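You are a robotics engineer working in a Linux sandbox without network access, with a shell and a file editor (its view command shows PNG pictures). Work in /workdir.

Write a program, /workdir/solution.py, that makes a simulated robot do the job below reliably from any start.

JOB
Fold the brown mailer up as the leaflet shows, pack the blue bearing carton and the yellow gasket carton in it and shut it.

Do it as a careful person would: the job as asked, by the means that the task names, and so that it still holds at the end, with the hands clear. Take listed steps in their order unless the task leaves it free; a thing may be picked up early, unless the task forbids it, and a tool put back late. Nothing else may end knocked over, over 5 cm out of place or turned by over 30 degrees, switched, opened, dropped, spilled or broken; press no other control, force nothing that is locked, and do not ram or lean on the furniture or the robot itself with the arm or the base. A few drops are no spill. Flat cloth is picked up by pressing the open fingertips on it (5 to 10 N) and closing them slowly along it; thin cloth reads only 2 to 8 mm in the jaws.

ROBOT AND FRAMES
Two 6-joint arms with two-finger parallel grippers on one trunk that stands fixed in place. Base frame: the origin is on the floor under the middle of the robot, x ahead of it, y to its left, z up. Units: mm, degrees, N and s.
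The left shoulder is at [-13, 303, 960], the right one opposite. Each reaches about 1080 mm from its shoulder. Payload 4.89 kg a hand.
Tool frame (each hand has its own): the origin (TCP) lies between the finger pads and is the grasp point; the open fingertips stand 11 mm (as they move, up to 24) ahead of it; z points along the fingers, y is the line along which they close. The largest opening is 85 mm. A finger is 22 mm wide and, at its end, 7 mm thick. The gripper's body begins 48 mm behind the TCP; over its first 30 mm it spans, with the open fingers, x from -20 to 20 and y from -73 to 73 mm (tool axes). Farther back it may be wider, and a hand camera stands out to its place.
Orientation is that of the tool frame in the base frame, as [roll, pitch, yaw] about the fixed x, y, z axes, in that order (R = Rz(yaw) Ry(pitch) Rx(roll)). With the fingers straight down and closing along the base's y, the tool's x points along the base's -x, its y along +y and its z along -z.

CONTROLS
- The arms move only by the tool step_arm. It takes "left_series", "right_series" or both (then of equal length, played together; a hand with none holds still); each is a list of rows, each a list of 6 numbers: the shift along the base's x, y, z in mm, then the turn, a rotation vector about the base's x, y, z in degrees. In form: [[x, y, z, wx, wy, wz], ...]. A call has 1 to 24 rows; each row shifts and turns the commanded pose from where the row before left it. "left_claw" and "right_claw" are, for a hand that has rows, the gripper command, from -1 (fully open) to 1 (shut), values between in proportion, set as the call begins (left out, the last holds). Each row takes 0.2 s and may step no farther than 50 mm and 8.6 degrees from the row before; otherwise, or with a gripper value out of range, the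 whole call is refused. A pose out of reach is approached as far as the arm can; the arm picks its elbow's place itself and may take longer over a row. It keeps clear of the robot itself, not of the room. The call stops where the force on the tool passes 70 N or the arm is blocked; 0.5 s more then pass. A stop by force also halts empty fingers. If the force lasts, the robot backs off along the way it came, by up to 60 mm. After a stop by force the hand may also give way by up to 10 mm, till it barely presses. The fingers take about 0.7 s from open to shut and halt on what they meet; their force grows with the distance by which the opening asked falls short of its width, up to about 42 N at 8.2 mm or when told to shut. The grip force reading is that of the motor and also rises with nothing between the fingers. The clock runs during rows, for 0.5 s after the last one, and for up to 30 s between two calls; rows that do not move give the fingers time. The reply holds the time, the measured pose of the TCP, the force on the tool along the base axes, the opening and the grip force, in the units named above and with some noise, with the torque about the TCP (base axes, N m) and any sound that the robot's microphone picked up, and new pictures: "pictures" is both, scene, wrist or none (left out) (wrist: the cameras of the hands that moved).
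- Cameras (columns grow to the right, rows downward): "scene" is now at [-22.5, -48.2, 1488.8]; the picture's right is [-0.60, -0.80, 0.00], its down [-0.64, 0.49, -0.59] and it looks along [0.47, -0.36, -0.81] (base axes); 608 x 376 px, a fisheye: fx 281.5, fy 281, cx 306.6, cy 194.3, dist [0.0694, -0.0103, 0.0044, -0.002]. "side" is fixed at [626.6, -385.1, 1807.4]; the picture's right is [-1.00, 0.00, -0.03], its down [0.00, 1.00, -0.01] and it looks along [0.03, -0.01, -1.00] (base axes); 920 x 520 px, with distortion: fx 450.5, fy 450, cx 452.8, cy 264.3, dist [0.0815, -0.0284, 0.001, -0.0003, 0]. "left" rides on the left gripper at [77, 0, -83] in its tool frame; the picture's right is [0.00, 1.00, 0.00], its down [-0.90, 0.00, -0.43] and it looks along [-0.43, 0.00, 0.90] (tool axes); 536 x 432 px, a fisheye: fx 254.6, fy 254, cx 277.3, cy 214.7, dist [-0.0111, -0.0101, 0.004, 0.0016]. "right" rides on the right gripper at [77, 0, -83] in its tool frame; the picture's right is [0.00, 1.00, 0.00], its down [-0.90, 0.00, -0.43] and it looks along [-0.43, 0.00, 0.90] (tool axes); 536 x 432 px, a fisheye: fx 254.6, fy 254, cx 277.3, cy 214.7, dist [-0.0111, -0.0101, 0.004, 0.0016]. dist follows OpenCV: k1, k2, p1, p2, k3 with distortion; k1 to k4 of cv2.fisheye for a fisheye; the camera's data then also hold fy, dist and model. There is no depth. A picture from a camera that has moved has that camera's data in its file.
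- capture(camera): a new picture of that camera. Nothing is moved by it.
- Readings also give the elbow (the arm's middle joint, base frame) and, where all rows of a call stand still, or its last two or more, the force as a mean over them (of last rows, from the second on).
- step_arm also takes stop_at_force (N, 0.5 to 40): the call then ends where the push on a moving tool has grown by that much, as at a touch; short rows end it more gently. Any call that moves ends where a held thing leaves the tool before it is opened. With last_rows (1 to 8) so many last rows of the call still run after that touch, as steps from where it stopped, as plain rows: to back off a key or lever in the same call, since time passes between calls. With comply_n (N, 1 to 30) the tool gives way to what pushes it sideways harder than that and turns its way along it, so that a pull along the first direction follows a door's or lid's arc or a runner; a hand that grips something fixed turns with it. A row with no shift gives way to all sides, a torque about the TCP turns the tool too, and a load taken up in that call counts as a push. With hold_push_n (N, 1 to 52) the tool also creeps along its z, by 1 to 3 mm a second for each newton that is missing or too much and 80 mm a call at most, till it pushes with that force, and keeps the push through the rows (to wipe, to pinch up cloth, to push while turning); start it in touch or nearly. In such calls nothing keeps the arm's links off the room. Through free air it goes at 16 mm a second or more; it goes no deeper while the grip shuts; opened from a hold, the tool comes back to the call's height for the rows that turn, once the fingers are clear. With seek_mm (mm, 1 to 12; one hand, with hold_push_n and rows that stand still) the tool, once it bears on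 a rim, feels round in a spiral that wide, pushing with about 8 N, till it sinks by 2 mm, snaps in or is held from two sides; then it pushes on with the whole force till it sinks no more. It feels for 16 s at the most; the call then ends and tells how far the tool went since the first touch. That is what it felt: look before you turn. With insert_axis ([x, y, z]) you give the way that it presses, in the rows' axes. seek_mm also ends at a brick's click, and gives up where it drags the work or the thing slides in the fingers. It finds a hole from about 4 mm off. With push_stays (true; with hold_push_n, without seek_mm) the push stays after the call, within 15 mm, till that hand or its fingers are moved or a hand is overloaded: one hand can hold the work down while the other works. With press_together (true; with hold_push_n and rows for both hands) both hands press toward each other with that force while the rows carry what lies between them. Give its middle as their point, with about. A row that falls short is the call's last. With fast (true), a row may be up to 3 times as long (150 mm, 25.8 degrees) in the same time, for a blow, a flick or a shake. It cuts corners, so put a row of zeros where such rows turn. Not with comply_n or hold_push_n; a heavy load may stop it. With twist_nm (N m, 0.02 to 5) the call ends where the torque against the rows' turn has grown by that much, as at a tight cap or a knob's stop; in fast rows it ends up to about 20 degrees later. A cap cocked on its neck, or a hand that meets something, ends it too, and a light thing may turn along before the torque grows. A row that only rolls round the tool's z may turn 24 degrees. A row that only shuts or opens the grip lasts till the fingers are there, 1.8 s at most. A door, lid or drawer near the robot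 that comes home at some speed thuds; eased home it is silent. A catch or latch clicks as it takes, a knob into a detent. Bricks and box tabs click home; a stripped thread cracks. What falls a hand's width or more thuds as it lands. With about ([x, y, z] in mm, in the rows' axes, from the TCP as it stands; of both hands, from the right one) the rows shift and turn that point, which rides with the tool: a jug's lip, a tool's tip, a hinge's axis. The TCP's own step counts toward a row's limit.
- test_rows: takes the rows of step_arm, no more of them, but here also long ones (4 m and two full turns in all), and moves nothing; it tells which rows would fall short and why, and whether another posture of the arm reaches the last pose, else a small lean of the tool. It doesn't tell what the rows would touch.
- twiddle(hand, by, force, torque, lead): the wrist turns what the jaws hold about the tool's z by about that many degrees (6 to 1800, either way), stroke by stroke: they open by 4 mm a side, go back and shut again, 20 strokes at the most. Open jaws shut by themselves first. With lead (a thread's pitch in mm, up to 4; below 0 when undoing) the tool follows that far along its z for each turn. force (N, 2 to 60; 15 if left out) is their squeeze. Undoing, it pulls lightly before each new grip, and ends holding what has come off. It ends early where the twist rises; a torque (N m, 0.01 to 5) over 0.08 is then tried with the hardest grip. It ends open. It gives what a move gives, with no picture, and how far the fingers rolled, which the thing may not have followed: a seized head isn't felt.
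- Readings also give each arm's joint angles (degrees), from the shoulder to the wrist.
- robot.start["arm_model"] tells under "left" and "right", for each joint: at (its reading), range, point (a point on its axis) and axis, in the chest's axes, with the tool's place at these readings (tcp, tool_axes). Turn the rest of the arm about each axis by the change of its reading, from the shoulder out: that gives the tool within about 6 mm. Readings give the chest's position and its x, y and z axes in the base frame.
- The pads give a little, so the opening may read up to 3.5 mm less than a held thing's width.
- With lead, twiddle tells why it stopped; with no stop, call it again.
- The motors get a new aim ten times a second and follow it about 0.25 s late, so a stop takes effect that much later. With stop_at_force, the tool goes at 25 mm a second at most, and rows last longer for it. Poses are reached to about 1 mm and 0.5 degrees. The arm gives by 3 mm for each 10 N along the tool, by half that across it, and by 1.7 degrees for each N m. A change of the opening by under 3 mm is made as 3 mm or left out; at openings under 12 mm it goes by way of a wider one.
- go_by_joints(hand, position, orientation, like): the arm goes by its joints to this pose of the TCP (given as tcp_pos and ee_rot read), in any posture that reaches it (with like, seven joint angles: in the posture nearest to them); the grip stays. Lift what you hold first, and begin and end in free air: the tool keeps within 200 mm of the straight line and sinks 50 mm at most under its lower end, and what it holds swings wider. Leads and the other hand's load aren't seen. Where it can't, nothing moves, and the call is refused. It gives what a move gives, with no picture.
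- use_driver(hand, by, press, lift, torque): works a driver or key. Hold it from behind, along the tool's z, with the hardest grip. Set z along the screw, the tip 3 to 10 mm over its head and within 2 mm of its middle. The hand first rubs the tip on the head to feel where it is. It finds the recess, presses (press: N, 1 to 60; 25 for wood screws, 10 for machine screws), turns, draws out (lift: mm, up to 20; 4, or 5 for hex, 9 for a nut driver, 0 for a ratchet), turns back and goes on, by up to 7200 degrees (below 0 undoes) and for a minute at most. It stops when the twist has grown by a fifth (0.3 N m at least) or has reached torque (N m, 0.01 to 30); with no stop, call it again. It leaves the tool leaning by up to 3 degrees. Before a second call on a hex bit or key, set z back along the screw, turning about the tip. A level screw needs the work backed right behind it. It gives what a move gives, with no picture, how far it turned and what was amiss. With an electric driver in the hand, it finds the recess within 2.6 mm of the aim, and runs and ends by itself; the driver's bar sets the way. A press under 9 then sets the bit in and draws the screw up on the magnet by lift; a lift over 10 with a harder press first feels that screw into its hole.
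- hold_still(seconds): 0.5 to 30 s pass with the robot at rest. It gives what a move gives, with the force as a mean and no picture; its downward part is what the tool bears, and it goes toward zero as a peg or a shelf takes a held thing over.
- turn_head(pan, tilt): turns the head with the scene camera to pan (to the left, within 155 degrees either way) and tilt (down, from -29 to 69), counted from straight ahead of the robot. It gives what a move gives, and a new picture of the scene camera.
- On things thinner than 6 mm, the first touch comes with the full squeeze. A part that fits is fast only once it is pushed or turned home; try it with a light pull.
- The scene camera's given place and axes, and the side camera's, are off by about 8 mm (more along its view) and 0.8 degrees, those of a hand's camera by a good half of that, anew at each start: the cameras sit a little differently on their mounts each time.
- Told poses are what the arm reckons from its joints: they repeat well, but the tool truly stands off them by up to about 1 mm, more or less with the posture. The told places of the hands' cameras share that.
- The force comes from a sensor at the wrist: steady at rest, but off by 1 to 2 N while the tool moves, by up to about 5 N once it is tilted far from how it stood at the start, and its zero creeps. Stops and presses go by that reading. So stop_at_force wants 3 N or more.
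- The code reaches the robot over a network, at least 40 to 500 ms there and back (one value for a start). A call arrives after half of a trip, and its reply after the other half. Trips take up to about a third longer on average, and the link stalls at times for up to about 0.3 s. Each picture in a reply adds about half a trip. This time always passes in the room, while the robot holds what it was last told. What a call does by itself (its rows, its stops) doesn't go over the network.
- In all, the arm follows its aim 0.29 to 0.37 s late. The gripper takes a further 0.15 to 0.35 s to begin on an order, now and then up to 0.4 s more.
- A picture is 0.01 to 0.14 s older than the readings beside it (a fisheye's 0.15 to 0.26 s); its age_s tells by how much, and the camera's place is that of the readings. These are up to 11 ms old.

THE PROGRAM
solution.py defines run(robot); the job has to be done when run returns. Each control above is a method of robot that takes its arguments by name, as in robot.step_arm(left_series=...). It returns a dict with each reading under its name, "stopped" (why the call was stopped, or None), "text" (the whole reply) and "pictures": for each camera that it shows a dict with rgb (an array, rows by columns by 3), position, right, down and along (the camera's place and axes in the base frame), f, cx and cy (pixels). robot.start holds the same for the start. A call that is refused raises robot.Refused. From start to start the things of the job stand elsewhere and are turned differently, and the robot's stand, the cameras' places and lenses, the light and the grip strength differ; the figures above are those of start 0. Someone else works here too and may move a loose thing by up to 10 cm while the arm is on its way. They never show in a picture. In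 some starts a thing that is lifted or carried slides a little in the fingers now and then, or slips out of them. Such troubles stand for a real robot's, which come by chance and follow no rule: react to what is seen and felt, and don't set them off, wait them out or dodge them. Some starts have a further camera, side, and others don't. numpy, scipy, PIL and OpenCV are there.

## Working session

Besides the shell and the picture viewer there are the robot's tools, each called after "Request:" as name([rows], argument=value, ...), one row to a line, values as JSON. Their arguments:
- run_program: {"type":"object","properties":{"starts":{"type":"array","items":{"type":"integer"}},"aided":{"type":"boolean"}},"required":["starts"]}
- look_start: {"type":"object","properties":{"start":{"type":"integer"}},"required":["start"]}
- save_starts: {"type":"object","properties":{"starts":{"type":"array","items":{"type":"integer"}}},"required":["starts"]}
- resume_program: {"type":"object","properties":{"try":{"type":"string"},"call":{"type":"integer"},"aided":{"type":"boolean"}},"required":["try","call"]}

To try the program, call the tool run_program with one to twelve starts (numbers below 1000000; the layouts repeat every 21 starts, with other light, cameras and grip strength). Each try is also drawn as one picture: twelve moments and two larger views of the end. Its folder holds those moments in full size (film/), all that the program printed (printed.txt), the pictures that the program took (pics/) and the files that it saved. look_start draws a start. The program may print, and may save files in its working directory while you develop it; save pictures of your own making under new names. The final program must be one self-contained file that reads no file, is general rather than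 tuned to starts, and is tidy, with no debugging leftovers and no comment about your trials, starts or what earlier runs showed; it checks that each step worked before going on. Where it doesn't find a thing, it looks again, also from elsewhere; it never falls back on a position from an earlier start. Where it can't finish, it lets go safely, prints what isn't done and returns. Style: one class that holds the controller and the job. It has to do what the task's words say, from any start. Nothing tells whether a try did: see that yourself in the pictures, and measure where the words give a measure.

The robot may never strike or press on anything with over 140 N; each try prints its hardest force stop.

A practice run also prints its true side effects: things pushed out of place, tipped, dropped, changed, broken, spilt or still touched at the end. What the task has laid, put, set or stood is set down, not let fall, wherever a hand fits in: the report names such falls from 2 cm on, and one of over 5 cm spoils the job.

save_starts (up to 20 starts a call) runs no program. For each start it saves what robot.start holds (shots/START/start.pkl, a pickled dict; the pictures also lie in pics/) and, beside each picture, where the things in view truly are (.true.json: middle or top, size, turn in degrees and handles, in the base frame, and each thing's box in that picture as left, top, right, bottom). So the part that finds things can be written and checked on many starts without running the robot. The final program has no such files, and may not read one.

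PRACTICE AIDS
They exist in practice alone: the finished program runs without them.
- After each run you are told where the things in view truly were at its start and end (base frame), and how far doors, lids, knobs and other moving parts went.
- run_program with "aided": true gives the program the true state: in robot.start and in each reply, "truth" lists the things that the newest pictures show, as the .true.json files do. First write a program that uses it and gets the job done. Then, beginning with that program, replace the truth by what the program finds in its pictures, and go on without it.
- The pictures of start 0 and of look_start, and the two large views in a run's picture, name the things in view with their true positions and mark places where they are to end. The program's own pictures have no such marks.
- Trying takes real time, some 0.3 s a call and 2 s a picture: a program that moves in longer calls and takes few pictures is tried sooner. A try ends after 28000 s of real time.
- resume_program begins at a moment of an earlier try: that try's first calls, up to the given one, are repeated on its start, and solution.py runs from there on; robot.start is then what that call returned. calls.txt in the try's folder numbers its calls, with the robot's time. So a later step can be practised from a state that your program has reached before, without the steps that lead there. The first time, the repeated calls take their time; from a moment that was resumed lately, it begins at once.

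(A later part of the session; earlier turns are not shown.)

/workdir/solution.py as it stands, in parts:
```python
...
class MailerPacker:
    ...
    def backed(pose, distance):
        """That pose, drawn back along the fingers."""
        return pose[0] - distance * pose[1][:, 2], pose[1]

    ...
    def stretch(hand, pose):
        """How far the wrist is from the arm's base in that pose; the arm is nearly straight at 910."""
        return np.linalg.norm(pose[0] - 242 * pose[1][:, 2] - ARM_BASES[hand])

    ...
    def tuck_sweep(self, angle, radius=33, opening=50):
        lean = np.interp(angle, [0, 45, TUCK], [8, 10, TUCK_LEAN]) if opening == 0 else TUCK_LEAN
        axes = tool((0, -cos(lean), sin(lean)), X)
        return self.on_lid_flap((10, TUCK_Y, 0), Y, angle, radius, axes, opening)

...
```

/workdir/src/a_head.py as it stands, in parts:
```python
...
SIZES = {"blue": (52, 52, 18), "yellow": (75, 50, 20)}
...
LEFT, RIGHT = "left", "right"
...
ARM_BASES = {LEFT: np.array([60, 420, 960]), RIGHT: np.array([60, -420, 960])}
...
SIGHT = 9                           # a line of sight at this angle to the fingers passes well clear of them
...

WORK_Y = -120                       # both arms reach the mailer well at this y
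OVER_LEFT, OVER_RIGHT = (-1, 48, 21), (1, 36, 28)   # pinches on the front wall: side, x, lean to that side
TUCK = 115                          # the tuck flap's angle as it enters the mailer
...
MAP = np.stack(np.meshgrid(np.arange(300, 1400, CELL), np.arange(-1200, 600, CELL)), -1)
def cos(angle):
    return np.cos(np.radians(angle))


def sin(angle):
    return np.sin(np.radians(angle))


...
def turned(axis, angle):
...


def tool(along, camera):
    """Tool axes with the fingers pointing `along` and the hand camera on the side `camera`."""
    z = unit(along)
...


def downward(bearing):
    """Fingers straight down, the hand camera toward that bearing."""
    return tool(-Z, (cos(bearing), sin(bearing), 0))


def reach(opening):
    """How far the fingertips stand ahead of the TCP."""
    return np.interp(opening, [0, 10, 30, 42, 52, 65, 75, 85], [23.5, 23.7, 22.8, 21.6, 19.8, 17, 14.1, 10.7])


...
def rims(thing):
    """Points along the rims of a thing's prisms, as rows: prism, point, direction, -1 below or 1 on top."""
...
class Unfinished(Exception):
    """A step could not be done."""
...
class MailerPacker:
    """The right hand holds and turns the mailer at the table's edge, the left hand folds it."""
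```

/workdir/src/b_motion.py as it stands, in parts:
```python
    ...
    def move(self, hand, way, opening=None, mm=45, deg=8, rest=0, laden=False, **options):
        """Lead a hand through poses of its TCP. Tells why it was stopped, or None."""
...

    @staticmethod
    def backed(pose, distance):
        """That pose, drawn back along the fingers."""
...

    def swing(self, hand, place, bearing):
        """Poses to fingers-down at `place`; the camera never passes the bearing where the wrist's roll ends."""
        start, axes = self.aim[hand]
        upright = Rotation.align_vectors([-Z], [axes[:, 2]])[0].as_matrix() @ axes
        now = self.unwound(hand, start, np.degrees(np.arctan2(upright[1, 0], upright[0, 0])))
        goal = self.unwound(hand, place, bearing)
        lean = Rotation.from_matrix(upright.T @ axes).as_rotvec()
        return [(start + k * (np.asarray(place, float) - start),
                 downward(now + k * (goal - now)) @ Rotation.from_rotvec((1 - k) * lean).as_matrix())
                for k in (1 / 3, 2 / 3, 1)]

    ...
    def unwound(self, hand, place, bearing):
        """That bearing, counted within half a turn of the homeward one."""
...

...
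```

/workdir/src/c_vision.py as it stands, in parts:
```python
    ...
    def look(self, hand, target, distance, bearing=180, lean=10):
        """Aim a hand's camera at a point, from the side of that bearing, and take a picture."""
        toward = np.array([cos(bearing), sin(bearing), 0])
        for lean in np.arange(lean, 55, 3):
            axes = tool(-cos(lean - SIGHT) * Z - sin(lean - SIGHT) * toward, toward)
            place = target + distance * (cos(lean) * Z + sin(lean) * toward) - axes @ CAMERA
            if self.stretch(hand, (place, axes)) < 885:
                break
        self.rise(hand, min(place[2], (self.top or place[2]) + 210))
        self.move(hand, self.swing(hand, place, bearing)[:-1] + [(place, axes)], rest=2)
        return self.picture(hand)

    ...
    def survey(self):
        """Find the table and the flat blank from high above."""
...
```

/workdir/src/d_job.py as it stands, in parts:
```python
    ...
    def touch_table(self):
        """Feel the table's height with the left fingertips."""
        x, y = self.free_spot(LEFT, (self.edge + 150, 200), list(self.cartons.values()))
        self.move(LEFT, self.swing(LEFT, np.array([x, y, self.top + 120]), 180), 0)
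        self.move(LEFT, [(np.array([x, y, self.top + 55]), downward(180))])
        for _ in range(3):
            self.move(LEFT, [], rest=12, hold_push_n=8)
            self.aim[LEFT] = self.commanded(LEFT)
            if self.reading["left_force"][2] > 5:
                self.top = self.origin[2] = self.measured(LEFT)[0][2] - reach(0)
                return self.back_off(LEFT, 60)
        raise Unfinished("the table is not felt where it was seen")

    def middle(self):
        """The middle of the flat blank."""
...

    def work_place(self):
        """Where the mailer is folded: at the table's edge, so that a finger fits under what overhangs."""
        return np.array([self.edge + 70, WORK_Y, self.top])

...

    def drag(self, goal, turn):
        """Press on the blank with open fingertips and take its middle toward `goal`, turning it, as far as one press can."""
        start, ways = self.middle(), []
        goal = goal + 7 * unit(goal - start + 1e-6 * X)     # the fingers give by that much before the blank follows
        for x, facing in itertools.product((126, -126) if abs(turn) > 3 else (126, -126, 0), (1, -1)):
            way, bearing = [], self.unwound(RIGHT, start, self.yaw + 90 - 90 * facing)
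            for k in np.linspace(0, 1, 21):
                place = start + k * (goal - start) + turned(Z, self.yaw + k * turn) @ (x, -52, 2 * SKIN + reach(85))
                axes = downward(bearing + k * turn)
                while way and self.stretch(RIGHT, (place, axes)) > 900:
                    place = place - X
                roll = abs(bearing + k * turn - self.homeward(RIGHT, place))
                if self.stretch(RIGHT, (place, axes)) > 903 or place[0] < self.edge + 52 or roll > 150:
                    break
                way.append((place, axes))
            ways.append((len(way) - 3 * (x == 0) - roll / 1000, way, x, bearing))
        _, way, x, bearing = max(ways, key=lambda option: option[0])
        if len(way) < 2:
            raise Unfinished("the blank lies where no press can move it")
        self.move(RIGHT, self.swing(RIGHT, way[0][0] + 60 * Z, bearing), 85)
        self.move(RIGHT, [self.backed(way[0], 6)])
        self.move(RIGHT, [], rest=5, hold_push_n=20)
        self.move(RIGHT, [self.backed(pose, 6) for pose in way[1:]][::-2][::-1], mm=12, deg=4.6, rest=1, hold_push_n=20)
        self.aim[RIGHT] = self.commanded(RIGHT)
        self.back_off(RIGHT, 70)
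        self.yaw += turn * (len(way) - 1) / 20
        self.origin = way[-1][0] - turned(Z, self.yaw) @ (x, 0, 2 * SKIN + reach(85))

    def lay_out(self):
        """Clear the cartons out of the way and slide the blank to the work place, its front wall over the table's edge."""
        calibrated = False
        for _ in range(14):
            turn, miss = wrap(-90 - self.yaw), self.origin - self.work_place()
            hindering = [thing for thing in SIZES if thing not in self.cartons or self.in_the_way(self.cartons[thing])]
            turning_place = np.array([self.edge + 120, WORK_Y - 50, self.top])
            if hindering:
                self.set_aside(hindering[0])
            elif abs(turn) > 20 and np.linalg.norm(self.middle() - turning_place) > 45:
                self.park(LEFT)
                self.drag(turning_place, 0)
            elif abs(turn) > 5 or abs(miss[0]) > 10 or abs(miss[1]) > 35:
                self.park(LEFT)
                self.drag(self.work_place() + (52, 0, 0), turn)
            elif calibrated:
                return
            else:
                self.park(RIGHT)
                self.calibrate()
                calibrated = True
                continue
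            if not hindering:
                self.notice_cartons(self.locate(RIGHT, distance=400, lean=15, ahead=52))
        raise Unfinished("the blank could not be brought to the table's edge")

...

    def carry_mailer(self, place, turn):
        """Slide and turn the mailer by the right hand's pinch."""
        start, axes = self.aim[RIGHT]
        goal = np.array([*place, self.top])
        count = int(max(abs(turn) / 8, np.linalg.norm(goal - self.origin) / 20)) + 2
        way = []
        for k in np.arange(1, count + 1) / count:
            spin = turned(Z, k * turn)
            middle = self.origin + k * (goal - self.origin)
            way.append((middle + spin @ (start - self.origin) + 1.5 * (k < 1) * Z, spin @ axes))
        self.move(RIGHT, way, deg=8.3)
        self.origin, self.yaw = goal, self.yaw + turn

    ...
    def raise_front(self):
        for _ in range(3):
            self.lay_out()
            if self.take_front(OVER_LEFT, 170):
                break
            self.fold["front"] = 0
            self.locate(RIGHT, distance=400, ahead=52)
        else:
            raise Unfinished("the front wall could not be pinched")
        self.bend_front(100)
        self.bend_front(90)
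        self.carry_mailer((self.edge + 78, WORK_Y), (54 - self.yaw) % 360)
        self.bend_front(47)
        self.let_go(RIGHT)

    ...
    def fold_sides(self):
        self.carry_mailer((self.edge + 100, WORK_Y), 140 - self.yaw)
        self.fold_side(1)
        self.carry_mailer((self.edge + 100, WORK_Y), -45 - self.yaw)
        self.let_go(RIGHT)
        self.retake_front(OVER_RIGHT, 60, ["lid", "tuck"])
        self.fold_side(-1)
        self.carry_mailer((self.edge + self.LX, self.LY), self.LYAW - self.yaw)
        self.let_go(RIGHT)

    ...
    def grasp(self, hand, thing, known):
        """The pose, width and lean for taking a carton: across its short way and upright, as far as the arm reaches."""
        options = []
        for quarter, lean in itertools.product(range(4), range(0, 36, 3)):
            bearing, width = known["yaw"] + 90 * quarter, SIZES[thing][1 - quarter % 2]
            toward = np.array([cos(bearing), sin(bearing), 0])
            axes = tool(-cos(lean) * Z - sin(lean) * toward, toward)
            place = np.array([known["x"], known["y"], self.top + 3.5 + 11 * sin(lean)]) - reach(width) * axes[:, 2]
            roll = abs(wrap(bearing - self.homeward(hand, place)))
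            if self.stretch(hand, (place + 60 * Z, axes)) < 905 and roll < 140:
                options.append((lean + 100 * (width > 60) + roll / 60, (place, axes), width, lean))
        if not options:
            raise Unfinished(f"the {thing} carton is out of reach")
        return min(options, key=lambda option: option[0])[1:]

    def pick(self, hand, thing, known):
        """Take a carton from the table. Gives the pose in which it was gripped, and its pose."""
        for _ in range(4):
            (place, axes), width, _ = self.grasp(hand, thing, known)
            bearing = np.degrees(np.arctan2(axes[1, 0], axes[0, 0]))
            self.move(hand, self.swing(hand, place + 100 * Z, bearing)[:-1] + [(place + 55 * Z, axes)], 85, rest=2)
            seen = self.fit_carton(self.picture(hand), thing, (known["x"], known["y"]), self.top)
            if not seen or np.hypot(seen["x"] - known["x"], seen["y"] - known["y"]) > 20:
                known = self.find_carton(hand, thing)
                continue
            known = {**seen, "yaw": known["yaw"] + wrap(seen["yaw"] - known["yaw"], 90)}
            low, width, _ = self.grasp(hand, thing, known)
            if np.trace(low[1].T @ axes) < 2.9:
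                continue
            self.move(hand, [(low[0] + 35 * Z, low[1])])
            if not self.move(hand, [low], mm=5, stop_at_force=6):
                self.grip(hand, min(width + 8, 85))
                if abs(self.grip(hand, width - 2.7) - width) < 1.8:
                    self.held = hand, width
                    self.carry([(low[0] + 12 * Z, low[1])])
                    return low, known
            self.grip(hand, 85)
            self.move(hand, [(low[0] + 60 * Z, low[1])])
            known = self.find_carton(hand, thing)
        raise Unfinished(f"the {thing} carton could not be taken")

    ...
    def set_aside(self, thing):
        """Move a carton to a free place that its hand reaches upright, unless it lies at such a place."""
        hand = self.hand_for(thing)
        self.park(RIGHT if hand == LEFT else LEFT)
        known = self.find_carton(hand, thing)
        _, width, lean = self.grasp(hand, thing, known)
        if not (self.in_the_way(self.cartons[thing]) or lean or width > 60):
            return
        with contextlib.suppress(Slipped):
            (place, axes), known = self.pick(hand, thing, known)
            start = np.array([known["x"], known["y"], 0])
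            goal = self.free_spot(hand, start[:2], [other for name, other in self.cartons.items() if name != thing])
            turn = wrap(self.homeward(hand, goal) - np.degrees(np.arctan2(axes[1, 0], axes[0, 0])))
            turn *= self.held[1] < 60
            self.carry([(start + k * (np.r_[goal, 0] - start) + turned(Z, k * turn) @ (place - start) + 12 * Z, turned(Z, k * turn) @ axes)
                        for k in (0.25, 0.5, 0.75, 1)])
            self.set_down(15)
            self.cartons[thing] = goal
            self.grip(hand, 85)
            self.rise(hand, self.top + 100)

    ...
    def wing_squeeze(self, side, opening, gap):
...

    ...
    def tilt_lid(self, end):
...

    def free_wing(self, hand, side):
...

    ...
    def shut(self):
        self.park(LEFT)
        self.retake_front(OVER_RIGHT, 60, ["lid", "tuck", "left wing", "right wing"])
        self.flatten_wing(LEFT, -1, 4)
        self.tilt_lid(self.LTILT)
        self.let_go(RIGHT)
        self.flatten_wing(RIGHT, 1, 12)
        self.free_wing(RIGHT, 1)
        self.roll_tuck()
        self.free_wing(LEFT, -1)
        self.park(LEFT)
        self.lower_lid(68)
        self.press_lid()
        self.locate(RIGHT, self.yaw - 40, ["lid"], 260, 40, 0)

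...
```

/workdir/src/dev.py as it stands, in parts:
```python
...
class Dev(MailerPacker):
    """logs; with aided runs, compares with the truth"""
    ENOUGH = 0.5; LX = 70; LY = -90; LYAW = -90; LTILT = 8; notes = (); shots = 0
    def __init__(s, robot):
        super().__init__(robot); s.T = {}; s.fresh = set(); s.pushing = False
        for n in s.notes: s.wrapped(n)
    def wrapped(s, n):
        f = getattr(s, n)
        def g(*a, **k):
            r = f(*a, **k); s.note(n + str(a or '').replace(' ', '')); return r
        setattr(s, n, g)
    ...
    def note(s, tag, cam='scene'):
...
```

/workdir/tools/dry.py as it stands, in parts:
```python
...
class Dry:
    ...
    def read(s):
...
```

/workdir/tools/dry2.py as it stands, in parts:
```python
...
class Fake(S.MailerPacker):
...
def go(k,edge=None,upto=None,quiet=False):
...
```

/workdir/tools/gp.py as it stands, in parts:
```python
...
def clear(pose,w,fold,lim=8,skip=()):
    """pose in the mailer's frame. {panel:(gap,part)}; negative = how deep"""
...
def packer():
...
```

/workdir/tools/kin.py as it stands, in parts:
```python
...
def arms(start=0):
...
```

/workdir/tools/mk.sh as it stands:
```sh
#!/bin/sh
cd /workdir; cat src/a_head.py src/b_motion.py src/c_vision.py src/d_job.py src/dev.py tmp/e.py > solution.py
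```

```bash
cd /workdir; python3 - <<'E'
d=open('src/d_job.py').read()
def swap(start,end,new):
    global d
    i=d.index(start); j=d.index(end,i+1) if end else len(d)
    d=d[:i]+new+d[j:]
swap('    def work_place','    def drag','''    def work_place(self, inward=70):
        """Where the mailer is folded: at the table's edge, so that a finger fits under what overhangs, and in reach of both arms."""
        return np.array([self.edge + inward, min(-120, self.ends[1] - 345), self.top])

    def turning_place(self):
        """Where the flat blank's middle lies while it is turned round."""
        return self.work_place(120) - 50 * Y

    def swept(self):
        """The circles that the blank sweeps while it is turned and folded, widened for a carton's size."""
        return [(self.work_place()[:2], 340), (self.turning_place()[:2], 305)]

    def free_spot(self, hand, near, circles):
        """The place on the table nearest to `near` that a hand reaches upright, off the mailer and these circles."""
        cells = MAP.reshape(-1, 2)
        x, y = cells.T
        good = (x > self.edge + 130) & (x < self.edge + 350) & (y > self.ends[0] + 60) & (y < self.ends[1] - 45)
        good &= np.linalg.norm(cells - ARM_BASES[hand][:2], axis=1) < 890
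        for place, radius in [(self.middle()[:2], 285), *circles]:
            good &= np.linalg.norm(cells - place, axis=1) > radius + 12
        if not good.any():
            raise Unfinished("there is no free place on the table")
        return cells[good][np.linalg.norm(cells[good] - near, axis=1).argmin()]

    def in_the_way(self, place):
        """Whether the blank would hit a carton at that place on its way to the table's edge or while it is worked on."""
        outline = self.rims["mailer"][::4, 1:4] @ turned(Z, self.yaw).T + self.origin
        way = outline + np.linspace(0.1, 1, 10)[:, None, None] * (self.turning_place() - self.middle())
        return (np.linalg.norm(way[..., :2] - place, axis=-1).min() < 60
                or any(np.linalg.norm(place - middle) < radius for middle, radius in self.swept()))

''')
d=d.replace('(self.edge + 150, 200), list(self.cartons.values()))','(self.edge + 150, 100), [(place, 80) for place in self.cartons.values()])')
d=d.replace('''            turning_place = np.array([self.edge + 120, WORK_Y - 50, self.top])
''','').replace('self.middle() - turning_place)','self.middle() - self.turning_place())').replace('self.drag(turning_place, 0)','self.drag(self.turning_place(), 0)')
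d=d.replace('self.drag(self.work_place() + (52, 0, 0), turn)','self.drag(self.work_place() + 52 * X, turn)')
d=d.replace('''start[:2], [other for name, other in self.cartons.items() if name != thing])''','''start[:2], self.swept() + [(other, 90) for name, other in self.cartons.items() if name != thing])''')
d=d.replace('(self.edge + 78, WORK_Y)','self.work_place(78)').replace('(self.edge + 100, WORK_Y)','self.work_place(100)')
d=d.replace('''    def carry_mailer(self, place, turn):''','''    def carry_mailer(self, goal, turn):''').replace('''        goal = np.array([*place, self.top])
        count''','''        count''').replace('self.carry_mailer((self.edge + self.LX, self.LY), ','self.carry_mailer(np.array([self.edge + self.LX, self.LY, self.top]), ')
open('src/d_job.py','w').write(d)
a=open('src/a_head.py').read()
a=a.replace('''WORK_Y = -120                       # both arms reach the mailer well at this y
''','')
open('src/a_head.py','w').write(a)
E
tools/mk.sh; grep -n WORK_Y solution.py; Q=1 UPTO=lay_out python3 tools/dry2.py $(seq 0 20) 2>&1 | tail -40 | sed "s/'//g"
```

```text
0 edge 588 t104 l err0 jump14 gap152 margin30 r err0 jump8 gap277 margin54 [pick blue lean0 w52, drag 0/0 178mm, drag 24/24 57mm]
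1 edge 628 t110 l err0 jump14 gap243 margin29 r err0 jump8 gap297 margin41 [pick blue lean0 w52, drag 0/0 149mm, drag -148/-148 57mm]
2 edge 628 t111 l err0 jump14 gap243 margin13 r err0 jump11 gap234 margin31 [pick blue lean9 w52, drag 0/0 236mm, drag 133/133 57mm]
3 edge 588 t108 l err0 jump12 gap288 margin36 r err0 jump14 gap298 margin29 [pick blue lean0 w52, drag 0/0 196mm, drag -127/-127 57mm]
4 edge 632 t90 l err0 jump14 gap220 margin28 r err0 jump8 gap234 margin49 [pick blue lean0 w52, drag -4/-4 172mm]
5 edge 588 t107 l err0 jump12 gap288 margin36 r err0 jump13 gap298 margin33 [pick blue lean0 w52, drag 0/0 123mm, drag -122/-122 57mm]
6 edge 580 t127 l err0 jump16 gap288 margin27 r err0 jump8 gap234 margin54 [pick blue lean0 w52, pick yellow lean0 w50, drag 0/0 237mm, drag 75/75 57mm]
7 edge 576 t107 l err0 jump15 gap260 margin29 r err0 jump9 gap325 margin40 [pick blue lean0 w52, drag 0/0 171mm, drag -42/-42 57mm]
8 edge 584 t89 l err0 jump12 gap288 margin37 r err0 jump8 gap234 margin59 [pick blue lean0 w52, drag 16/16 226mm]
9 edge 576 t104 l err0 jump15 gap288 margin26 r err0 jump8 gap234 margin46 [pick blue lean3 w52, drag 0/0 131mm, drag 29/29 57mm]
10 edge 584 t111 l err0 jump16 gap288 margin28 r err0 jump8 gap234 margin51 [pick blue lean0 w52, drag 0/0 109mm, drag 167/167 57mm]
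11 edge 592 t92 l err0 jump15 gap288 margin25 r err0 jump8 gap234 margin59 [pick blue lean3 w52, drag 12/12 155mm]
12 edge 616 t90 l err0 jump13 gap266 margin32 r err0 jump8 gap234 margin53 [pick blue lean0 w52, drag 16/16 217mm]
13 edge 588 t81 l err0 jump12 gap288 margin36 r err0 jump8 gap298 margin33 [drag 0/0 153mm, drag -87/-87 57mm]
Traceback (most recent call last):
  File "/workdir/tools/dry2.py", line 56, in <module>
    k,_,e=a.partition(:); go(int(k),int(e) if e else None,os.environ.get(UPTO),bool(os.environ.get(Q)))
                            ~~^^^^^^^^^^^^^^^^^^^^^^^^^^^^^^^^^^^^^^^^^^^^^^^^^^^^^^^^^^^^^^^^^^^^^^^^^^^^^^^
  File "/workdir/tools/dry2.py", line 48, in go
    getattr(x,n)()
    ~~~~~~~~~~~~^^
  File "/workdir/solution.py", line 691, in lay_out
    self.drag(self.work_place() + 52 * X, turn)
    ~~~~~~~~~^^^^^^^^^^^^^^^^^^^^^^^^^^^^^^^^^^
  File "/workdir/tools/dry2.py", line 39, in drag
    y=s.yaw; m=s.middle(); super().drag(g,t); d=s.middle()-m; s.origin=s.origin-7*S.unit(d)*min(1,np.linalg.norm(d)/7); s.log.append(drag %.0f/%.0f %.0fmm%(s.yaw-y,t,np.linalg.norm(d)))
                           ~~~~~~~~~~~~^^^^^
  File "/workdir/solution.py", line 668, in drag
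    raise Unfinished("the blank lies where no press can move it")
solution.Unfinished: the blank lies where no press can move it
```

```bash
cd /workdir; python3 - <<'E'
d=open('src/d_job.py').read()
d=d.replace('return self.work_place(120) - 50 * Y','return self.work_place(np.clip(760 - self.edge, 70, 120)) - 50 * Y').replace('self.turning_place()) > 45','self.turning_place()) > 35')
open('src/d_job.py','w').write(d)
E
tools/mk.sh; Q=1 UPTO=lay_out python3 tools/dry2.py 14 14:690 $(seq 15 20) 1:690 2:690 10:690 2>&1 | tail -40 | sed "s/'//g"; V=1 python3 tools/dry2.py 0 14:690 2>&1 | tail -60
```

```text
14 edge 680 t106 l err0 jump16 gap99 margin24 r err0 jump8 gap298 margin35 [pick blue lean0 w52, drag 0/0 71mm, drag -137/-137 72mm]
14 edge 690 t107 l err0 jump17 gap92 margin26 r err0 jump8 gap298 margin34 [pick blue lean0 w52, drag 0/0 71mm, drag -137/-137 79mm]
15 edge 588 t105 l err0 jump12 gap288 margin36 r err0 jump14 gap298 margin17 [pick blue lean0 w52, drag 0/0 170mm, drag -70/-70 57mm]
16 edge 632 t92 l err0 jump14 gap220 margin28 r err0 jump8 gap234 margin56 [pick blue lean0 w52, drag 17/17 276mm]
17 edge 592 t89 l err0 jump15 gap288 margin29 r err0 jump8 gap234 margin57 [pick blue lean0 w52, drag 17/17 211mm]
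18 edge 588 t110 l err0 jump12 gap288 margin36 r err0 jump8 gap298 margin52 [pick blue lean0 w52, drag 0/0 138mm, drag -142/-142 57mm]
19 edge 564 t86 l err0 jump11 gap288 margin43 r err0 jump9 gap298 margin16 [drag 0/0 179mm, drag -71/-71 57mm]
20 edge 584 t110 l err0 jump16 gap288 margin28 r err0 jump10 gap234 margin44 [pick blue lean0 w52, drag 0/0 206mm, drag 155/155 57mm]
Traceback (most recent call last):
  File "/workdir/tools/dry2.py", line 56, in <module>
    k,_,e=a.partition(:); go(int(k),int(e) if e else None,os.environ.get(UPTO),bool(os.environ.get(Q)))
                            ~~^^^^^^^^^^^^^^^^^^^^^^^^^^^^^^^^^^^^^^^^^^^^^^^^^^^^^^^^^^^^^^^^^^^^^^^^^^^^^^^
  File "/workdir/tools/dry2.py", line 48, in go
    getattr(x,n)()
    ~~~~~~~~~~~~^^
  File "/workdir/solution.py", line 685, in lay_out
    self.set_aside(hindering[0])
    ~~~~~~~~~~~~~~^^^^^^^^^^^^^^
  File "/workdir/solution.py", line 977, in set_aside
    goal = self.free_spot(hand, start[:2], self.swept() + [(other, 90) for name, other in self.cartons.items() if name != thing])
  File "/workdir/solution.py", line 640, in free_spot
    raise Unfinished("there is no free place on the table")
solution.Unfinished: there is no free place on the table
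survey         t   9 l err  0.0 jump   7 table  403 gap  351 body  425 sing  86 margins [138  75  42 146  76 143] box 927
survey         t   9 r err  0.0 jump   7 table  404 gap  351 body  385 sing  86 margins [133  79  54 156  80 138] box 934
touch_table    t  18 l err  0.0 jump   5 table   66 gap  365 body  389 sing  86 margins [147  63  50 146  76 153] box 301
lay_out        t 104 r err  0.0 jump   8 table   61 gap  277 body  356 sing  81 margins [141  58  60 142  71  96] box 202
lay_out        t 104 l err  0.0 jump  14 table   62 gap  152 body  336 sing  66 margins [126  51  30 153  56  97] box 239
raise_front    t 154 r err  0.0 jump  14 table   46 gap  169 body   16 sing  26 margins [125  43  37  32  16  49] box 100
raise_front    t 154 l err  0.0 jump  14 table  261 gap  152 body  336 sing  66 margins [126  56  30 156  56  97] box 386
raise_back     t 210 r err  0.0 jump  10 table   19 gap  203 body  315 sing  51 margins [156  55  53 117  80  33] box 149
raise_back     t 210 l err  0.0 jump  15 table   63 gap   96 body   26 sing  71 margins [114  24  38  27  61 167] box 2
fold_sides     t 401 r err  0.0 jump   9 table   80 gap  302 body  239 sing  62 margins [149  60  45 103  60  33] box 43
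fold_sides     t 401 l err  0.0 jump  19 table   19 gap   32 body   51 sing  48 margins [121  42  29  17  38  62] box 37
pack_both      t 482 r err  0.0 jump  10 table   65 gap  299 body  342 sing  62 margins [134  64  54 133  76  87] box 54
pack_both      t 482 l err  0.0 jump  10 table   65 gap  331 body  347 sing  87 margins [138  51  40 139  77 143] box 54
shut           t 583 r err  0.0 jump  14 table   80 gap   51 body  180 sing  33 margins [145  64  38  85  65  86] box 103
shut           t 583 l err  0.0 jump  14 table  125 gap   51 body  352 sing  33 margins [156  62  59 114  80  67] box 144
['pick blue lean0 w52', 'drag 0/0 178mm', 'drag 24/24 57mm', 'pick blue lean0 w52', 'pick yellow lean0 w50']
survey         t   9 l err  0.0 jump   8 table  422 gap  383 body  426 sing  86 margins [146  76  45 149  76 152] box 926
survey         t   9 r err  0.0 jump   7 table  360 gap  378 body  406 sing  86 margins [146  94  58 156  80 151] box 934
touch_table    t  17 l err  0.0 jump   3 table   66 gap  361 body  362 sing  86 margins [148  50  46 159  76 153] box 251
lay_out        t 107 r err  0.0 jump   8 table   61 gap  298 body  342 sing  81 margins [146  42  34 144  71  81] box 202
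lay_out        t 107 l err  0.0 jump  17 table   62 gap   92 body  295 sing  45 margins [123  48  26 146  35  77] box 226
raise_front    t 159 r err  0.0 jump  13 table   46 gap  191 body  120 sing  30 margins [129  40  45  44  20  52] box 107
raise_front    t 159 l err  0.0 jump  17 table  199 gap   92 body  295 sing  45 margins [123  49  26 146  35  77] box 295
raise_back     t 214 r err  0.0 jump  13 table   19 gap  203 body  336 sing  47 margins [156  39  33 126  80  36] box 154
raise_back     t 214 l err  0.0 jump  14 table   63 gap   96 body  126 sing  80 margins [125  24  47  33  71 165] box 9
fold_sides     t 404 r err  0.0 jump  10 table   80 gap  257 body  330 sing  62 margins [148  38  17 113  60  37] box 43
fold_sides     t 404 l err  0.0 jump  18 table   19 gap   38 body  140 sing  49 margins [131  44  37  27  39  55] box 37
pack_both      t 507 r err  0.0 jump  17 table   61 gap  299 body  324 sing  62 margins [146  35   1 133  66  86] box 54
pack_both      t 507 l err  0.0 jump  14 table   65 gap  333 body  317 sing  86 margins [141  44  27 148  76 146] box 54
       ('pick:926', 'right') [336. 324.   1. 197.] (np.int64(6), np.int64(6))
shut           t 608 r err 43.1 jump  24 table   80 gap   51 body  262 sing  33 margins [150  36  -5  92  67  86] box 103
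shut           t 608 l err  0.0 jump  14 table  125 gap   51 body  362 sing  33 margins [158  48  43 127  80  70] box 144
       ('roll_tuck:1099', 'right') [ 92. 344.  -1. 283.] (np.int64(4), np.int64(5))
       ('roll_tuck:1104', 'right') [ 62. 334.  -0. 238.] (np.int64(3), np.int64(5))
       ('roll_tuck:1106', 'right') [ 53. 323.  -1. 197.] (np.int64(4), np.int64(5))
       ('roll_tuck:1107', 'right') [ 52. 319.  -5. 198.] (np.int64(4), np.int64(5))
['pick blue lean0 w52', 'drag 0/0 71mm', 'drag -137/-137 79mm', 'pick blue lean0 w52', 'pick yellow lean18 w50', 'pick yellow lean0 w50']
```

```bash
cd /workdir; python3 - <<'E'
b=open('src/b_motion.py').read()
i=b.index('    def swing'); j=b.index('    @staticmethod\n    def homeward')
b=b[:i]+'''    def swing(self, hand, place, bearing, lean=0):
        """Poses to downward(bearing, lean) at `place`; the camera never passes the bearing where the wrist's roll ends."""
        start, axes = self.aim[hand]
        upright = Rotation.align_vectors([-Z], [axes[:, 2]])[0].as_matrix() @ axes
        now = self.unwound(hand, start, bearing_of(upright))
        goal = self.unwound(hand, place, bearing)
        slant = Rotation.from_matrix(upright.T @ axes).as_rotvec()
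        return [(start + k * (np.asarray(place, float) - start),
                 downward(now + k * (goal - now), k * lean) @ Rotation.from_rotvec((1 - k) * slant).as_matrix())
                for k in (1 / 3, 2 / 3, 1)]

'''+b[j:]
open('src/b_motion.py','w').write(b)
a=open('src/a_head.py').read()
i=a.index('def downward'); j=a.index('def reach')
a=a[:i]+'''def downward(bearing, lean=0):
    """Fingers down, the hand camera toward that bearing and the hand leaning to that side."""
    toward = np.array([cos(bearing), sin(bearing), 0])
    return tool(-cos(lean) * Z - sin(lean) * toward, toward)


def bearing_of(axes):
    """The side on which the hand camera is."""
    return np.degrees(np.arctan2(axes[1, 0], axes[0, 0]))


'''+a[j:]
open('src/a_head.py','w').write(a)
v=open('src/c_vision.py').read()
v=v.replace('axes = tool(-cos(lean - SIGHT) * Z - sin(lean - SIGHT) * toward, toward)','axes = downward(bearing, lean - SIGHT)').replace('self.swing(hand, place, bearing)[:-1] + [(place, axes)]','self.swing(hand, place, bearing, lean - SIGHT)')
open('src/c_vision.py','w').write(v)
d=open('src/d_job.py').read()
d=d.replace('''            toward = np.array([cos(bearing), sin(bearing), 0])
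            axes = tool(-cos(lean) * Z - sin(lean) * toward, toward)
''','''            axes = downward(bearing, lean)
''')
d=d.replace('''            (place, axes), width, _ = self.grasp(hand, thing, known)
            bearing = np.degrees(np.arctan2(axes[1, 0], axes[0, 0]))
            self.move(hand, self.swing(hand, place + 100 * Z, bearing)[:-1] + [(place + 55 * Z, axes)], 85, rest=2)
''','''            (place, axes), width, lean = self.grasp(hand, thing, known)
            self.move(hand, self.swing(hand, place + 55 * Z, bearing_of(axes), lean), 85, rest=2)
''').replace('np.degrees(np.arctan2(axes[1, 0], axes[0, 0]))','bearing_of(axes)')
d=d.replace('''            good &= np.linalg.norm(cells - place, axis=1) > radius + 12
        if not good.any():
            raise Unfinished("there is no free place on the table")
        return cells[good][np.linalg.norm(cells[good] - near, axis=1).argmin()]
''','''            cost += 20 * np.maximum(radius + 12 - np.linalg.norm(cells - place, axis=1), 0)
        return cells[good][cost[good].argmin()]
''').replace('''        good &= np.linalg.norm(cells - ARM_BASES[hand][:2], axis=1) < 890
''','''        good &= np.linalg.norm(cells - ARM_BASES[hand][:2], axis=1) < 890
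        cost = np.linalg.norm(cells - near, axis=1)
''')
d=d.replace('''        calibrated = False
        for _ in range(14):''','''        calibrated, moves = False, dict.fromkeys(SIZES, 0)
        for _ in range(16):''').replace('''[thing for thing in SIZES if thing not in self.cartons or self.in_the_way(self.cartons[thing])]''','''[thing for thing in SIZES if moves[thing] < 3 and (thing not in self.cartons or self.in_the_way(self.cartons[thing]))]''').replace('''                self.set_aside(hindering[0])
''','''                moves[hindering[0]] += 1
                self.set_aside(hindering[0])
''')
d=d.replace('self.carry_mailer(np.array([self.edge + self.LX, self.LY, self.top]), self.LYAW - self.yaw)','self.carry_mailer(self.work_place(self.LX), -90 - self.yaw)')
d=d.replace('self.tilt_lid(self.LTILT)','self.tilt_lid(8)').replace('''        self.free_wing(RIGHT, 1)
''','''        self.free_wing(RIGHT, 1)
        self.tilt_lid(self.LTILT)
''')
open('src/d_job.py','w').write(d)
s=open('src/dev.py').read(); s=s.replace('LX = 70','LX = 90').replace('LTILT = 8','LTILT = 24'); open('src/dev.py','w').write(s)
E
tools/mk.sh; V=1 python3 tools/dry2.py 14:690 0 2>&1 | grep -vE "^(survey|touch|lay_out|raise)"; python3 - <<'E'
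import sys; sys.path[:0]=['tools','.']
import gp, solution as S, numpy as np
x=gp.packer(); F={f"{h} {n}":90 for h in('left','right') for n in("outer","top","inner","back ear","front ear")}; F.update(front=90,back=90)
for lid in (8,16,24,30):
    x.fold={**F,'lid':lid,'left wing':172,'right wing':92}
    sk=('lid','left wing')
    print(lid,'hold',gp.clear(x.wing_squeeze(-1,4,0),8,x.fold,14,sk),'open',gp.clear(x.wing_squeeze(-1,72,7),72,x.fold,14,sk))
E
```

```text
fold_sides     t 402 r err  0.0 jump  10 table   80 gap  257 body  330 sing  62 margins [148  38  17 113  60  37] box 43
fold_sides     t 402 l err  0.0 jump  18 table   19 gap   38 body  140 sing  49 margins [131  44  37  27  39  55] box 37
pack_both      t 505 r err  0.0 jump  10 table   61 gap  333 body  333 sing  62 margins [146  38  27 133  66  83] box 54
pack_both      t 505 l err  0.0 jump  10 table   65 gap  307 body  282 sing  83 margins [139  35  10 152  73 145] box 54
shut           t 607 r err 29.2 jump  14 table   80 gap   51 body  278 sing  33 margins [153  48   5  92  70  83] box 103
shut           t 607 l err  0.0 jump  14 table  114 gap   51 body  345 sing  33 margins [156  43  33 105  80  68] box 144
       ('roll_tuck:1103', 'right') [106. 356.   5. 305.] (np.int64(4), np.int64(5))
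['pick blue lean0 w52', 'drag 0/0 71mm', 'drag -137/-137 79mm', 'pick blue lean0 w52', 'pick yellow lean18 w50', 'pick yellow lean0 w50']
fold_sides     t 400 r err  0.0 jump   9 table   80 gap  302 body  239 sing  62 margins [149  60  45 103  60  33] box 43
fold_sides     t 400 l err  0.0 jump  19 table   19 gap   32 body   51 sing  48 margins [121  42  29  17  38  62] box 37
pack_both      t 480 r err  0.0 jump  10 table   65 gap  335 body  350 sing  62 margins [134  64  55 134  78  78] box 54
pack_both      t 480 l err  0.0 jump  14 table   65 gap  268 body  312 sing  87 margins [134  47  30 144  77 139] box 54
shut           t 582 r err  0.0 jump  14 table   80 gap   51 body  191 sing  34 margins [148  69  38  81  71  78] box 103
shut           t 582 l err  0.0 jump  14 table  114 gap   51 body  320 sing  33 margins [151  56  59  90  80  59] box 144
['pick blue lean0 w52', 'drag 0/0 178mm', 'drag 24/24 57mm', 'pick blue lean0 w52', 'pick yellow lean0 w50']
8 hold {'tuck': (7, 'spring')} open {'tuck': (8, 'spring')}
16 hold {'tuck': (7, 'spring')} open {'tuck': (8, 'spring')}
24 hold {'tuck': (7, 'spring')} open {'tuck': (8, 'spring')}
30 hold {'tuck': (7, 'spring')} open {'tuck': (8, 'spring')}
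```

```bash
cd /workdir; sed -n 1099,1104p solution.py; python3 - <<'E'
import sys; sys.path[:0]=['tools','.']
import gp, solution as S, numpy as np
x=gp.packer(); x.origin=np.array([780,-120,740.]); x.yaw=-90
for lid in (8,24,30):
    x.fold={'front':90,'back':90,'lid':lid}
    b=x.tuck_sweep(-30,50,0); print(lid,b[0],x.stretch('right',b),x.stretch('right',(b[0]+35*S.Z,S.downward(-90))),[round(x.stretch('right',x.tuck_sweep(a,45,0))) for a in (-15,0,45,100)],round(x.stretch('right',x.tuck_sweep(35,44))),round(x.stretch('right',x.tuck_sweep(115,33))), x.backed(x.wing_squeeze(1,72,7),70)[0])
E
```

```text
    def roll_tuck(self):
        """Fold the tuck flap over, ending with the jaws across the corner that it makes with the lid."""
        behind = self.tuck_sweep(-30, 50, 0)
        self.move(RIGHT, [self.shifted(self.aim[RIGHT], (10, 0, 90))])
        self.move(RIGHT, self.swing(RIGHT, behind[0] + 35 * Z, self.yaw), 0)
        self.move(RIGHT, [behind])
8 [ 848.7 -130.   982.3] 880.9419546243051 892.066342733806 [869, 858, 835, 860] 921 904 [ 794.1 -241.3  907.6]
24 [ 799.2 -130.   978.7] 774.2900263245175 847.3298741563179 [762, 751, 731, 769] 824 818 [ 767.2 -241.3  891.9]
30 [ 781.2 -130.   973.9] 733.7546536870491 829.9241093914468 [722, 711, 693, 735] 787 785 [ 758.5 -241.3  884.2]
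```

```bash
cd /workdir; cat > tmp/k.py <<'E'
import dry2, solution as S, numpy as np, sys
from chk import A
np.set_printoptions(precision=0,suppress=True,linewidth=200)
old=dry2.Fake.move
def mv(s,h,way,*a,**k):
    n=sys._getframe(1)
    r=old(s,h,way,*a,**k)
    if n.f_code.co_name in('roll_tuck',) and n.f_lineno<1106: print(n.f_lineno,[round(s.stretch(h,p)) for p in way],[p[0] for p in way],s.robot.q[h],s.robot.m[h][:2])
    return r
dry2.Fake.move=mv
dry2.go(14,690,None,True)
E
PYTHONPATH=tools:$PYTHONPATH python3 tmp/k.py 2>&1 | tail -5 | cut -c1-250
```

```text
    getattr(x,n)()
    ~~~~~~~~~~~~^^
  File "/workdir/solution.py", line 619, in touch_table
    raise Unfinished("the table is not felt where it was seen")
solution.Unfinished: the table is not felt where it was seen
```

```bash
cd /workdir; cat > tmp/k.py <<'E'
import dry2, solution as S, numpy as np, sys
np.set_printoptions(precision=0,suppress=True,linewidth=200)
old=S.MailerPacker.move
def mv(s,h,way,*a,**k):
    n=sys._getframe(2)
    r=old(s,h,way,*a,**k)
    if n.f_code.co_name in('roll_tuck',) and n.f_lineno<1106: print(n.f_lineno,[round(s.stretch(h,p)) for p in way],[p[0] for p in way],s.robot.q[h],s.robot.m[h][:2])
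    return r
S.MailerPacker.move=mv
dry2.go(14,690,None,True)
E
PYTHONPATH=tools:$PYTHONPATH python3 tmp/k.py 2>&1 | tail -5 | cut -c1-250
```

```text
1102 [752] [array([ 803., -251., 1000.])] [-13.  37.  74.  96.  34.  66.] [ -0. -13.]
1103 [909, 911, 859] [array([ 806., -211., 1005.]), array([ 809., -170., 1010.]), array([ 812., -130., 1015.])] [ 12.  45.  45.  90.  90. -78.] [-29. -13.]
1104 [797] [array([ 812., -130.,  980.])] [ 12.  39.  66. 117.  93. -78.] [-29. -14.]
14 edge 690 t607 l err0 jump18 gap38 margin10 r err29 jump14 gap51 margin5 ['pick blue lean0 w52', 'drag 0/0 71mm', 'drag -137/-137 79mm', 'pick blue lean0 w52', 'pick yellow lean18 w50', 'pick yellow lean0 w50']
```

```bash
cd /workdir; python3 - <<'E'
b=open('src/b_motion.py').read()
b=b.replace('Rotation.from_matrix(upright.T @ axes).as_rotvec()','Rotation.from_matrix(axes @ upright.T).as_rotvec()').replace('downward(now + k * (goal - now), k * lean) @ Rotation.from_rotvec((1 - k) * slant).as_matrix())','Rotation.from_rotvec((1 - k) * slant).as_matrix() @ downward(now + k * (goal - now), k * lean))')
open('src/b_motion.py','w').write(b)
E
tools/mk.sh; V=1 python3 tools/dry2.py 14:690 2>&1 | grep -vE "^(survey|touch|lay_out)" | cut -c1-130;  G=20 V=1 python3 tools/dry2.py 0 2>&1 | grep -vE "^(survey|touch)" | cut -c1-200
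```

```text
raise_front    t 158 r err  0.0 jump  13 table   46 gap  191 body  120 sing  30 margins [129  40  45  44  20  52] box 107
raise_front    t 158 l err  0.0 jump  15 table  199 gap   92 body  295 sing  45 margins [123  49  30 139  35  77] box 295
raise_back     t 213 r err  0.0 jump  13 table   19 gap  203 body  336 sing  47 margins [156  39  33 126  80  36] box 154
raise_back     t 213 l err  0.0 jump  14 table   63 gap   96 body  126 sing  75 margins [125  24  47  33  71 165] box 9
fold_sides     t 402 r err  0.0 jump  10 table   80 gap  257 body  330 sing  62 margins [148  38  17 113  60  37] box 43
fold_sides     t 402 l err  0.0 jump  18 table   19 gap   38 body  140 sing  49 margins [131  44  37  27  39  55] box 37
pack_both      t 505 r err  0.0 jump   9 table   61 gap  333 body  333 sing  62 margins [146  38  27 133  66  83] box 54
pack_both      t 505 l err  0.0 jump  10 table   65 gap  307 body  282 sing  83 margins [139  35  10 152  73 145] box 54
shut           t 607 r err  0.0 jump  14 table   80 gap   51 body  278 sing  33 margins [153  57  43  92  70  83] box 103
shut           t 607 l err  0.0 jump  10 table  114 gap   51 body  345 sing  33 margins [156  43  33 105  80  68] box 144
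['pick blue lean0 w52', 'drag 0/0 71mm', 'drag -137/-137 79mm', 'pick blue lean0 w52', 'pick yellow lean18 w50', 'pick yellow lean
lay_out        t 105 r err  0.0 jump   8 table   61 gap  277 body  356 sing  81 margins [141  58  59 142  71  96] box 202
lay_out        t 105 l err  0.0 jump  14 table   62 gap  152 body  336 sing  66 margins [126  51  31 153  56  97] box 239
   HIT drag:675 r L outer:6(pad) ## RIGHT, [self.backed(way[0], 6)])
   HIT drag:677 r L outer:6(pad) L front ear:6(pad) L top:6(pad) L inner:6(pad) ## RIGHT, [self.backed(pose, 6) for pose in way[1:]][::-2][::-1], mm
raise_front    t 155 r err  0.0 jump  14 table   46 gap  169 body   16 sing  26 margins [125  43  37  32  16  49] box 100
raise_front    t 155 l err  0.0 jump  13 table  261 gap  152 body  336 sing  66 margins [126  56  31 159  56  97] box 384
   HIT take_front:744 r floor:-23(cou) ## RIGHT, [(clear[0] + height / 2 * Z, clear[1]), clear])
   HIT take_front:745 r floor:-34(cou) ## f.move(RIGHT, [pose], mm=20) and 1 < self.grip(RIGHT, 0) < 6:
   HIT bend_front:735 r front:-10(fol) floor:-18(cou) ## RIGHT, [(crease + spin @ (place - crease), spin @ axes) for spin 
raise_back     t 211 r err  0.0 jump  10 table   19 gap  203 body  315 sing  51 margins [156  55  53 117  80  33] box 149
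raise_back     t 211 l err  0.0 jump  15 table   63 gap   96 body   26 sing  71 margins [114  24  38  27  61 167] box 2
   HIT press_down:774 r base:5(pad) ## hand, [self.backed(pose, 90), self.backed(pose, 5)], opening)
   HIT raise_back:792 l floor:-205(cam) L wing:4(cou) ## LEFT, [self.shifted(under, (-30, 20, 270)), (beside[0] + 230 * Z,
   HIT raise_back:794 l floor:-195(cam) tuck:-28(cam) lid:-31(bod) L wing:-16(cou) back:-7(pad) ## LEFT, [self.back_sweep(*step) for step in rising], mm=20)
   HIT raise_back:795 l lid:-4(cam) tuck:-27(cam) floor:-33(cam) back:5(pad) ## LEFT, [self.back_sweep(*step) for step in rising[:1:-1]], mm=20)
   HIT bend_front:735 r front:-9(fol) ## RIGHT, [(crease + spin @ (place - crease), spin @ axes) for spin 
   HIT raise_back:801 l floor:-18(cam) back:-11(pad) lid:-31(bod) tuck:-27(bod) L wing:-12(cou) ## LEFT, [self.back_sweep(*step) for step in rising[3:]], mm=20, res
   HIT raise_back:802 l lid:-31(cam) tuck:-27(cam) ## LEFT, [self.back_sweep(*step) for step in [(116, 55, 56), (130, 5
   HIT raise_back:804 l lid:-13(cam) tuck:6(cam) ## LEFT, [self.back_sweep(angle, 55 - (angle - 155) * 0.3, 74)], mm=
   HIT raise_back:805 l base:7(pad) lid:-31(bod) tuck:-27(bod) L wing:-16(cou) back:-12(pad) floor:2(cam) ## LEFT, [self.back_sweep(a, 50, min(a / 2 - 5, 70)) for a in range(
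   HIT raise_back:806 l back:-2(pad) lid:-7(pad) tuck:-6(bod) floor:4(cam) ## LEFT, [self.shifted(self.back_sweep(60, 50, 28), (20, 70, 20))])
   HIT rise:318 l lid:-11(pad) tuck:-18(spr) ## hand, [(place, axes)])
fold_sides     t 400 r err  0.0 jump   9 table   80 gap  302 body  239 sing  62 margins [149  60  45 103  60  33] box 43
fold_sides     t 400 l err  0.0 jump  19 table   19 gap   32 body   51 sing  48 margins [121  42  29  17  38  62] box 37
   HIT fold_ear:824 l R back ear:-17(pad) R outer:3(pad) base:3(pad) back:3(pad) R front ear:-12(pad) front:5(pad) L back ear:-17(pad) L outer:3(pad) L front ear:-12(pad) ## LEFT, [self.ear_sweep(side
   HIT fold_ear:825 l base:3(pad) back:6(pad) R outer:4(pad) R front ear:6(spr) L outer:4(pad) L front ear:6(spr) ## LEFT, [self.ear_sweep(side, end, a) for a in (160, 145, 130, 115,
   HIT roll_side:842 l floor:-80(pad) R inner:6(fol) L inner:6(fol) ## LEFT, [self.shifted(under, (side * 30, 0, 130)), self.shifted(und
   HIT roll_side:847 l R back ear:7(pad) R front ear:7(pad) L back ear:7(pad) L front ear:7(pad) ## LEFT, [self.side_sweep(side, *step) for step in steps], mm=12, re
   HIT seat_tabs:860 l R back ear:5(pad) R front ear:5(pad) L back ear:5(pad) L front ear:5(pad) ## LEFT, [leaning(0, 0, 16), leaning(20, 14, 24), leaning(42, 28, 30
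   HIT seat_tabs:864 l R back ear:6(pad) R front ear:6(pad) L back ear:6(pad) L front ear:6(pad) ## LEFT, [leaning(42, 28, 30), leaning(20, 14, 24), leaning(0, 0, 16
pack_both      t 481 r err  0.0 jump   9 table   65 gap  335 body  350 sing  62 margins [134  64  55 134  78  78] box 54
pack_both      t 481 l err  0.0 jump  14 table   65 gap  268 body  312 sing  87 margins [134  47  30 144  77 139] box 54
   HIT nudge:1056 l base:5(pad) ## hand, [behind(start - side * 7, 8)], mm=25)
   HIT stow:1004 r L top:6(cou) L inner:5(fol) ## hand, [self.backed(low, 75), self.shifted(low, (0, -12, 100))], m
shut           t 583 r err  0.0 jump  14 table   80 gap   51 body  191 sing  34 margins [148  70  38  81  71  78] box 103
shut           t 583 l err  0.0 jump  11 table  114 gap   51 body  320 sing  33 margins [151  56  59  90  80  59] box 144
   HIT tilt_lid:1087 l lid:-21(fol) tuck:5(spr) L wing:-18(fol) ## LEFT, way, rest=1)
   HIT roll_tuck:1106 r tuck:-7(cou) ## RIGHT, [self.tuck_sweep(*step, 0) for step in steps], mm=10, rest
   HIT roll_tuck:1107 r tuck:-12(cou) ## RIGHT, [self.tuck_sweep(a, 42, 0) for a in (80, 60, 40)], mm=12)
   HIT roll_tuck:1108 r tuck:6(pad) ## RIGHT, [self.tuck_sweep(35, 44)], 50, mm=8, rest=2)
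   HIT lower_lid:1118 r lid:-25(pad) tuck:-28(pad) ## RIGHT, way, rest=1)
   HIT press_lid:1122 r lid:5(pad) ## RIGHT, [self.backed(self.aim[RIGHT], 45), above], mm=25)
   HIT press_lid:1126 r lid:-12(fol) tuck:-11(fol) ## off(RIGHT, 70)
['pick blue lean0 w52', 'drag 0/0 178mm', 'drag 24/24 57mm', 'pick blue lean0 w52', 'pick yellow lean0 w50']
```

```bash
cd /workdir; cat > tmp/e.py <<'E'
def run(robot):
    x=Dev(robot); x.survey(); x.touch_table(); x.raise_front(); x.note('front')
E
tools/mk.sh
```

```text
(no output)
```

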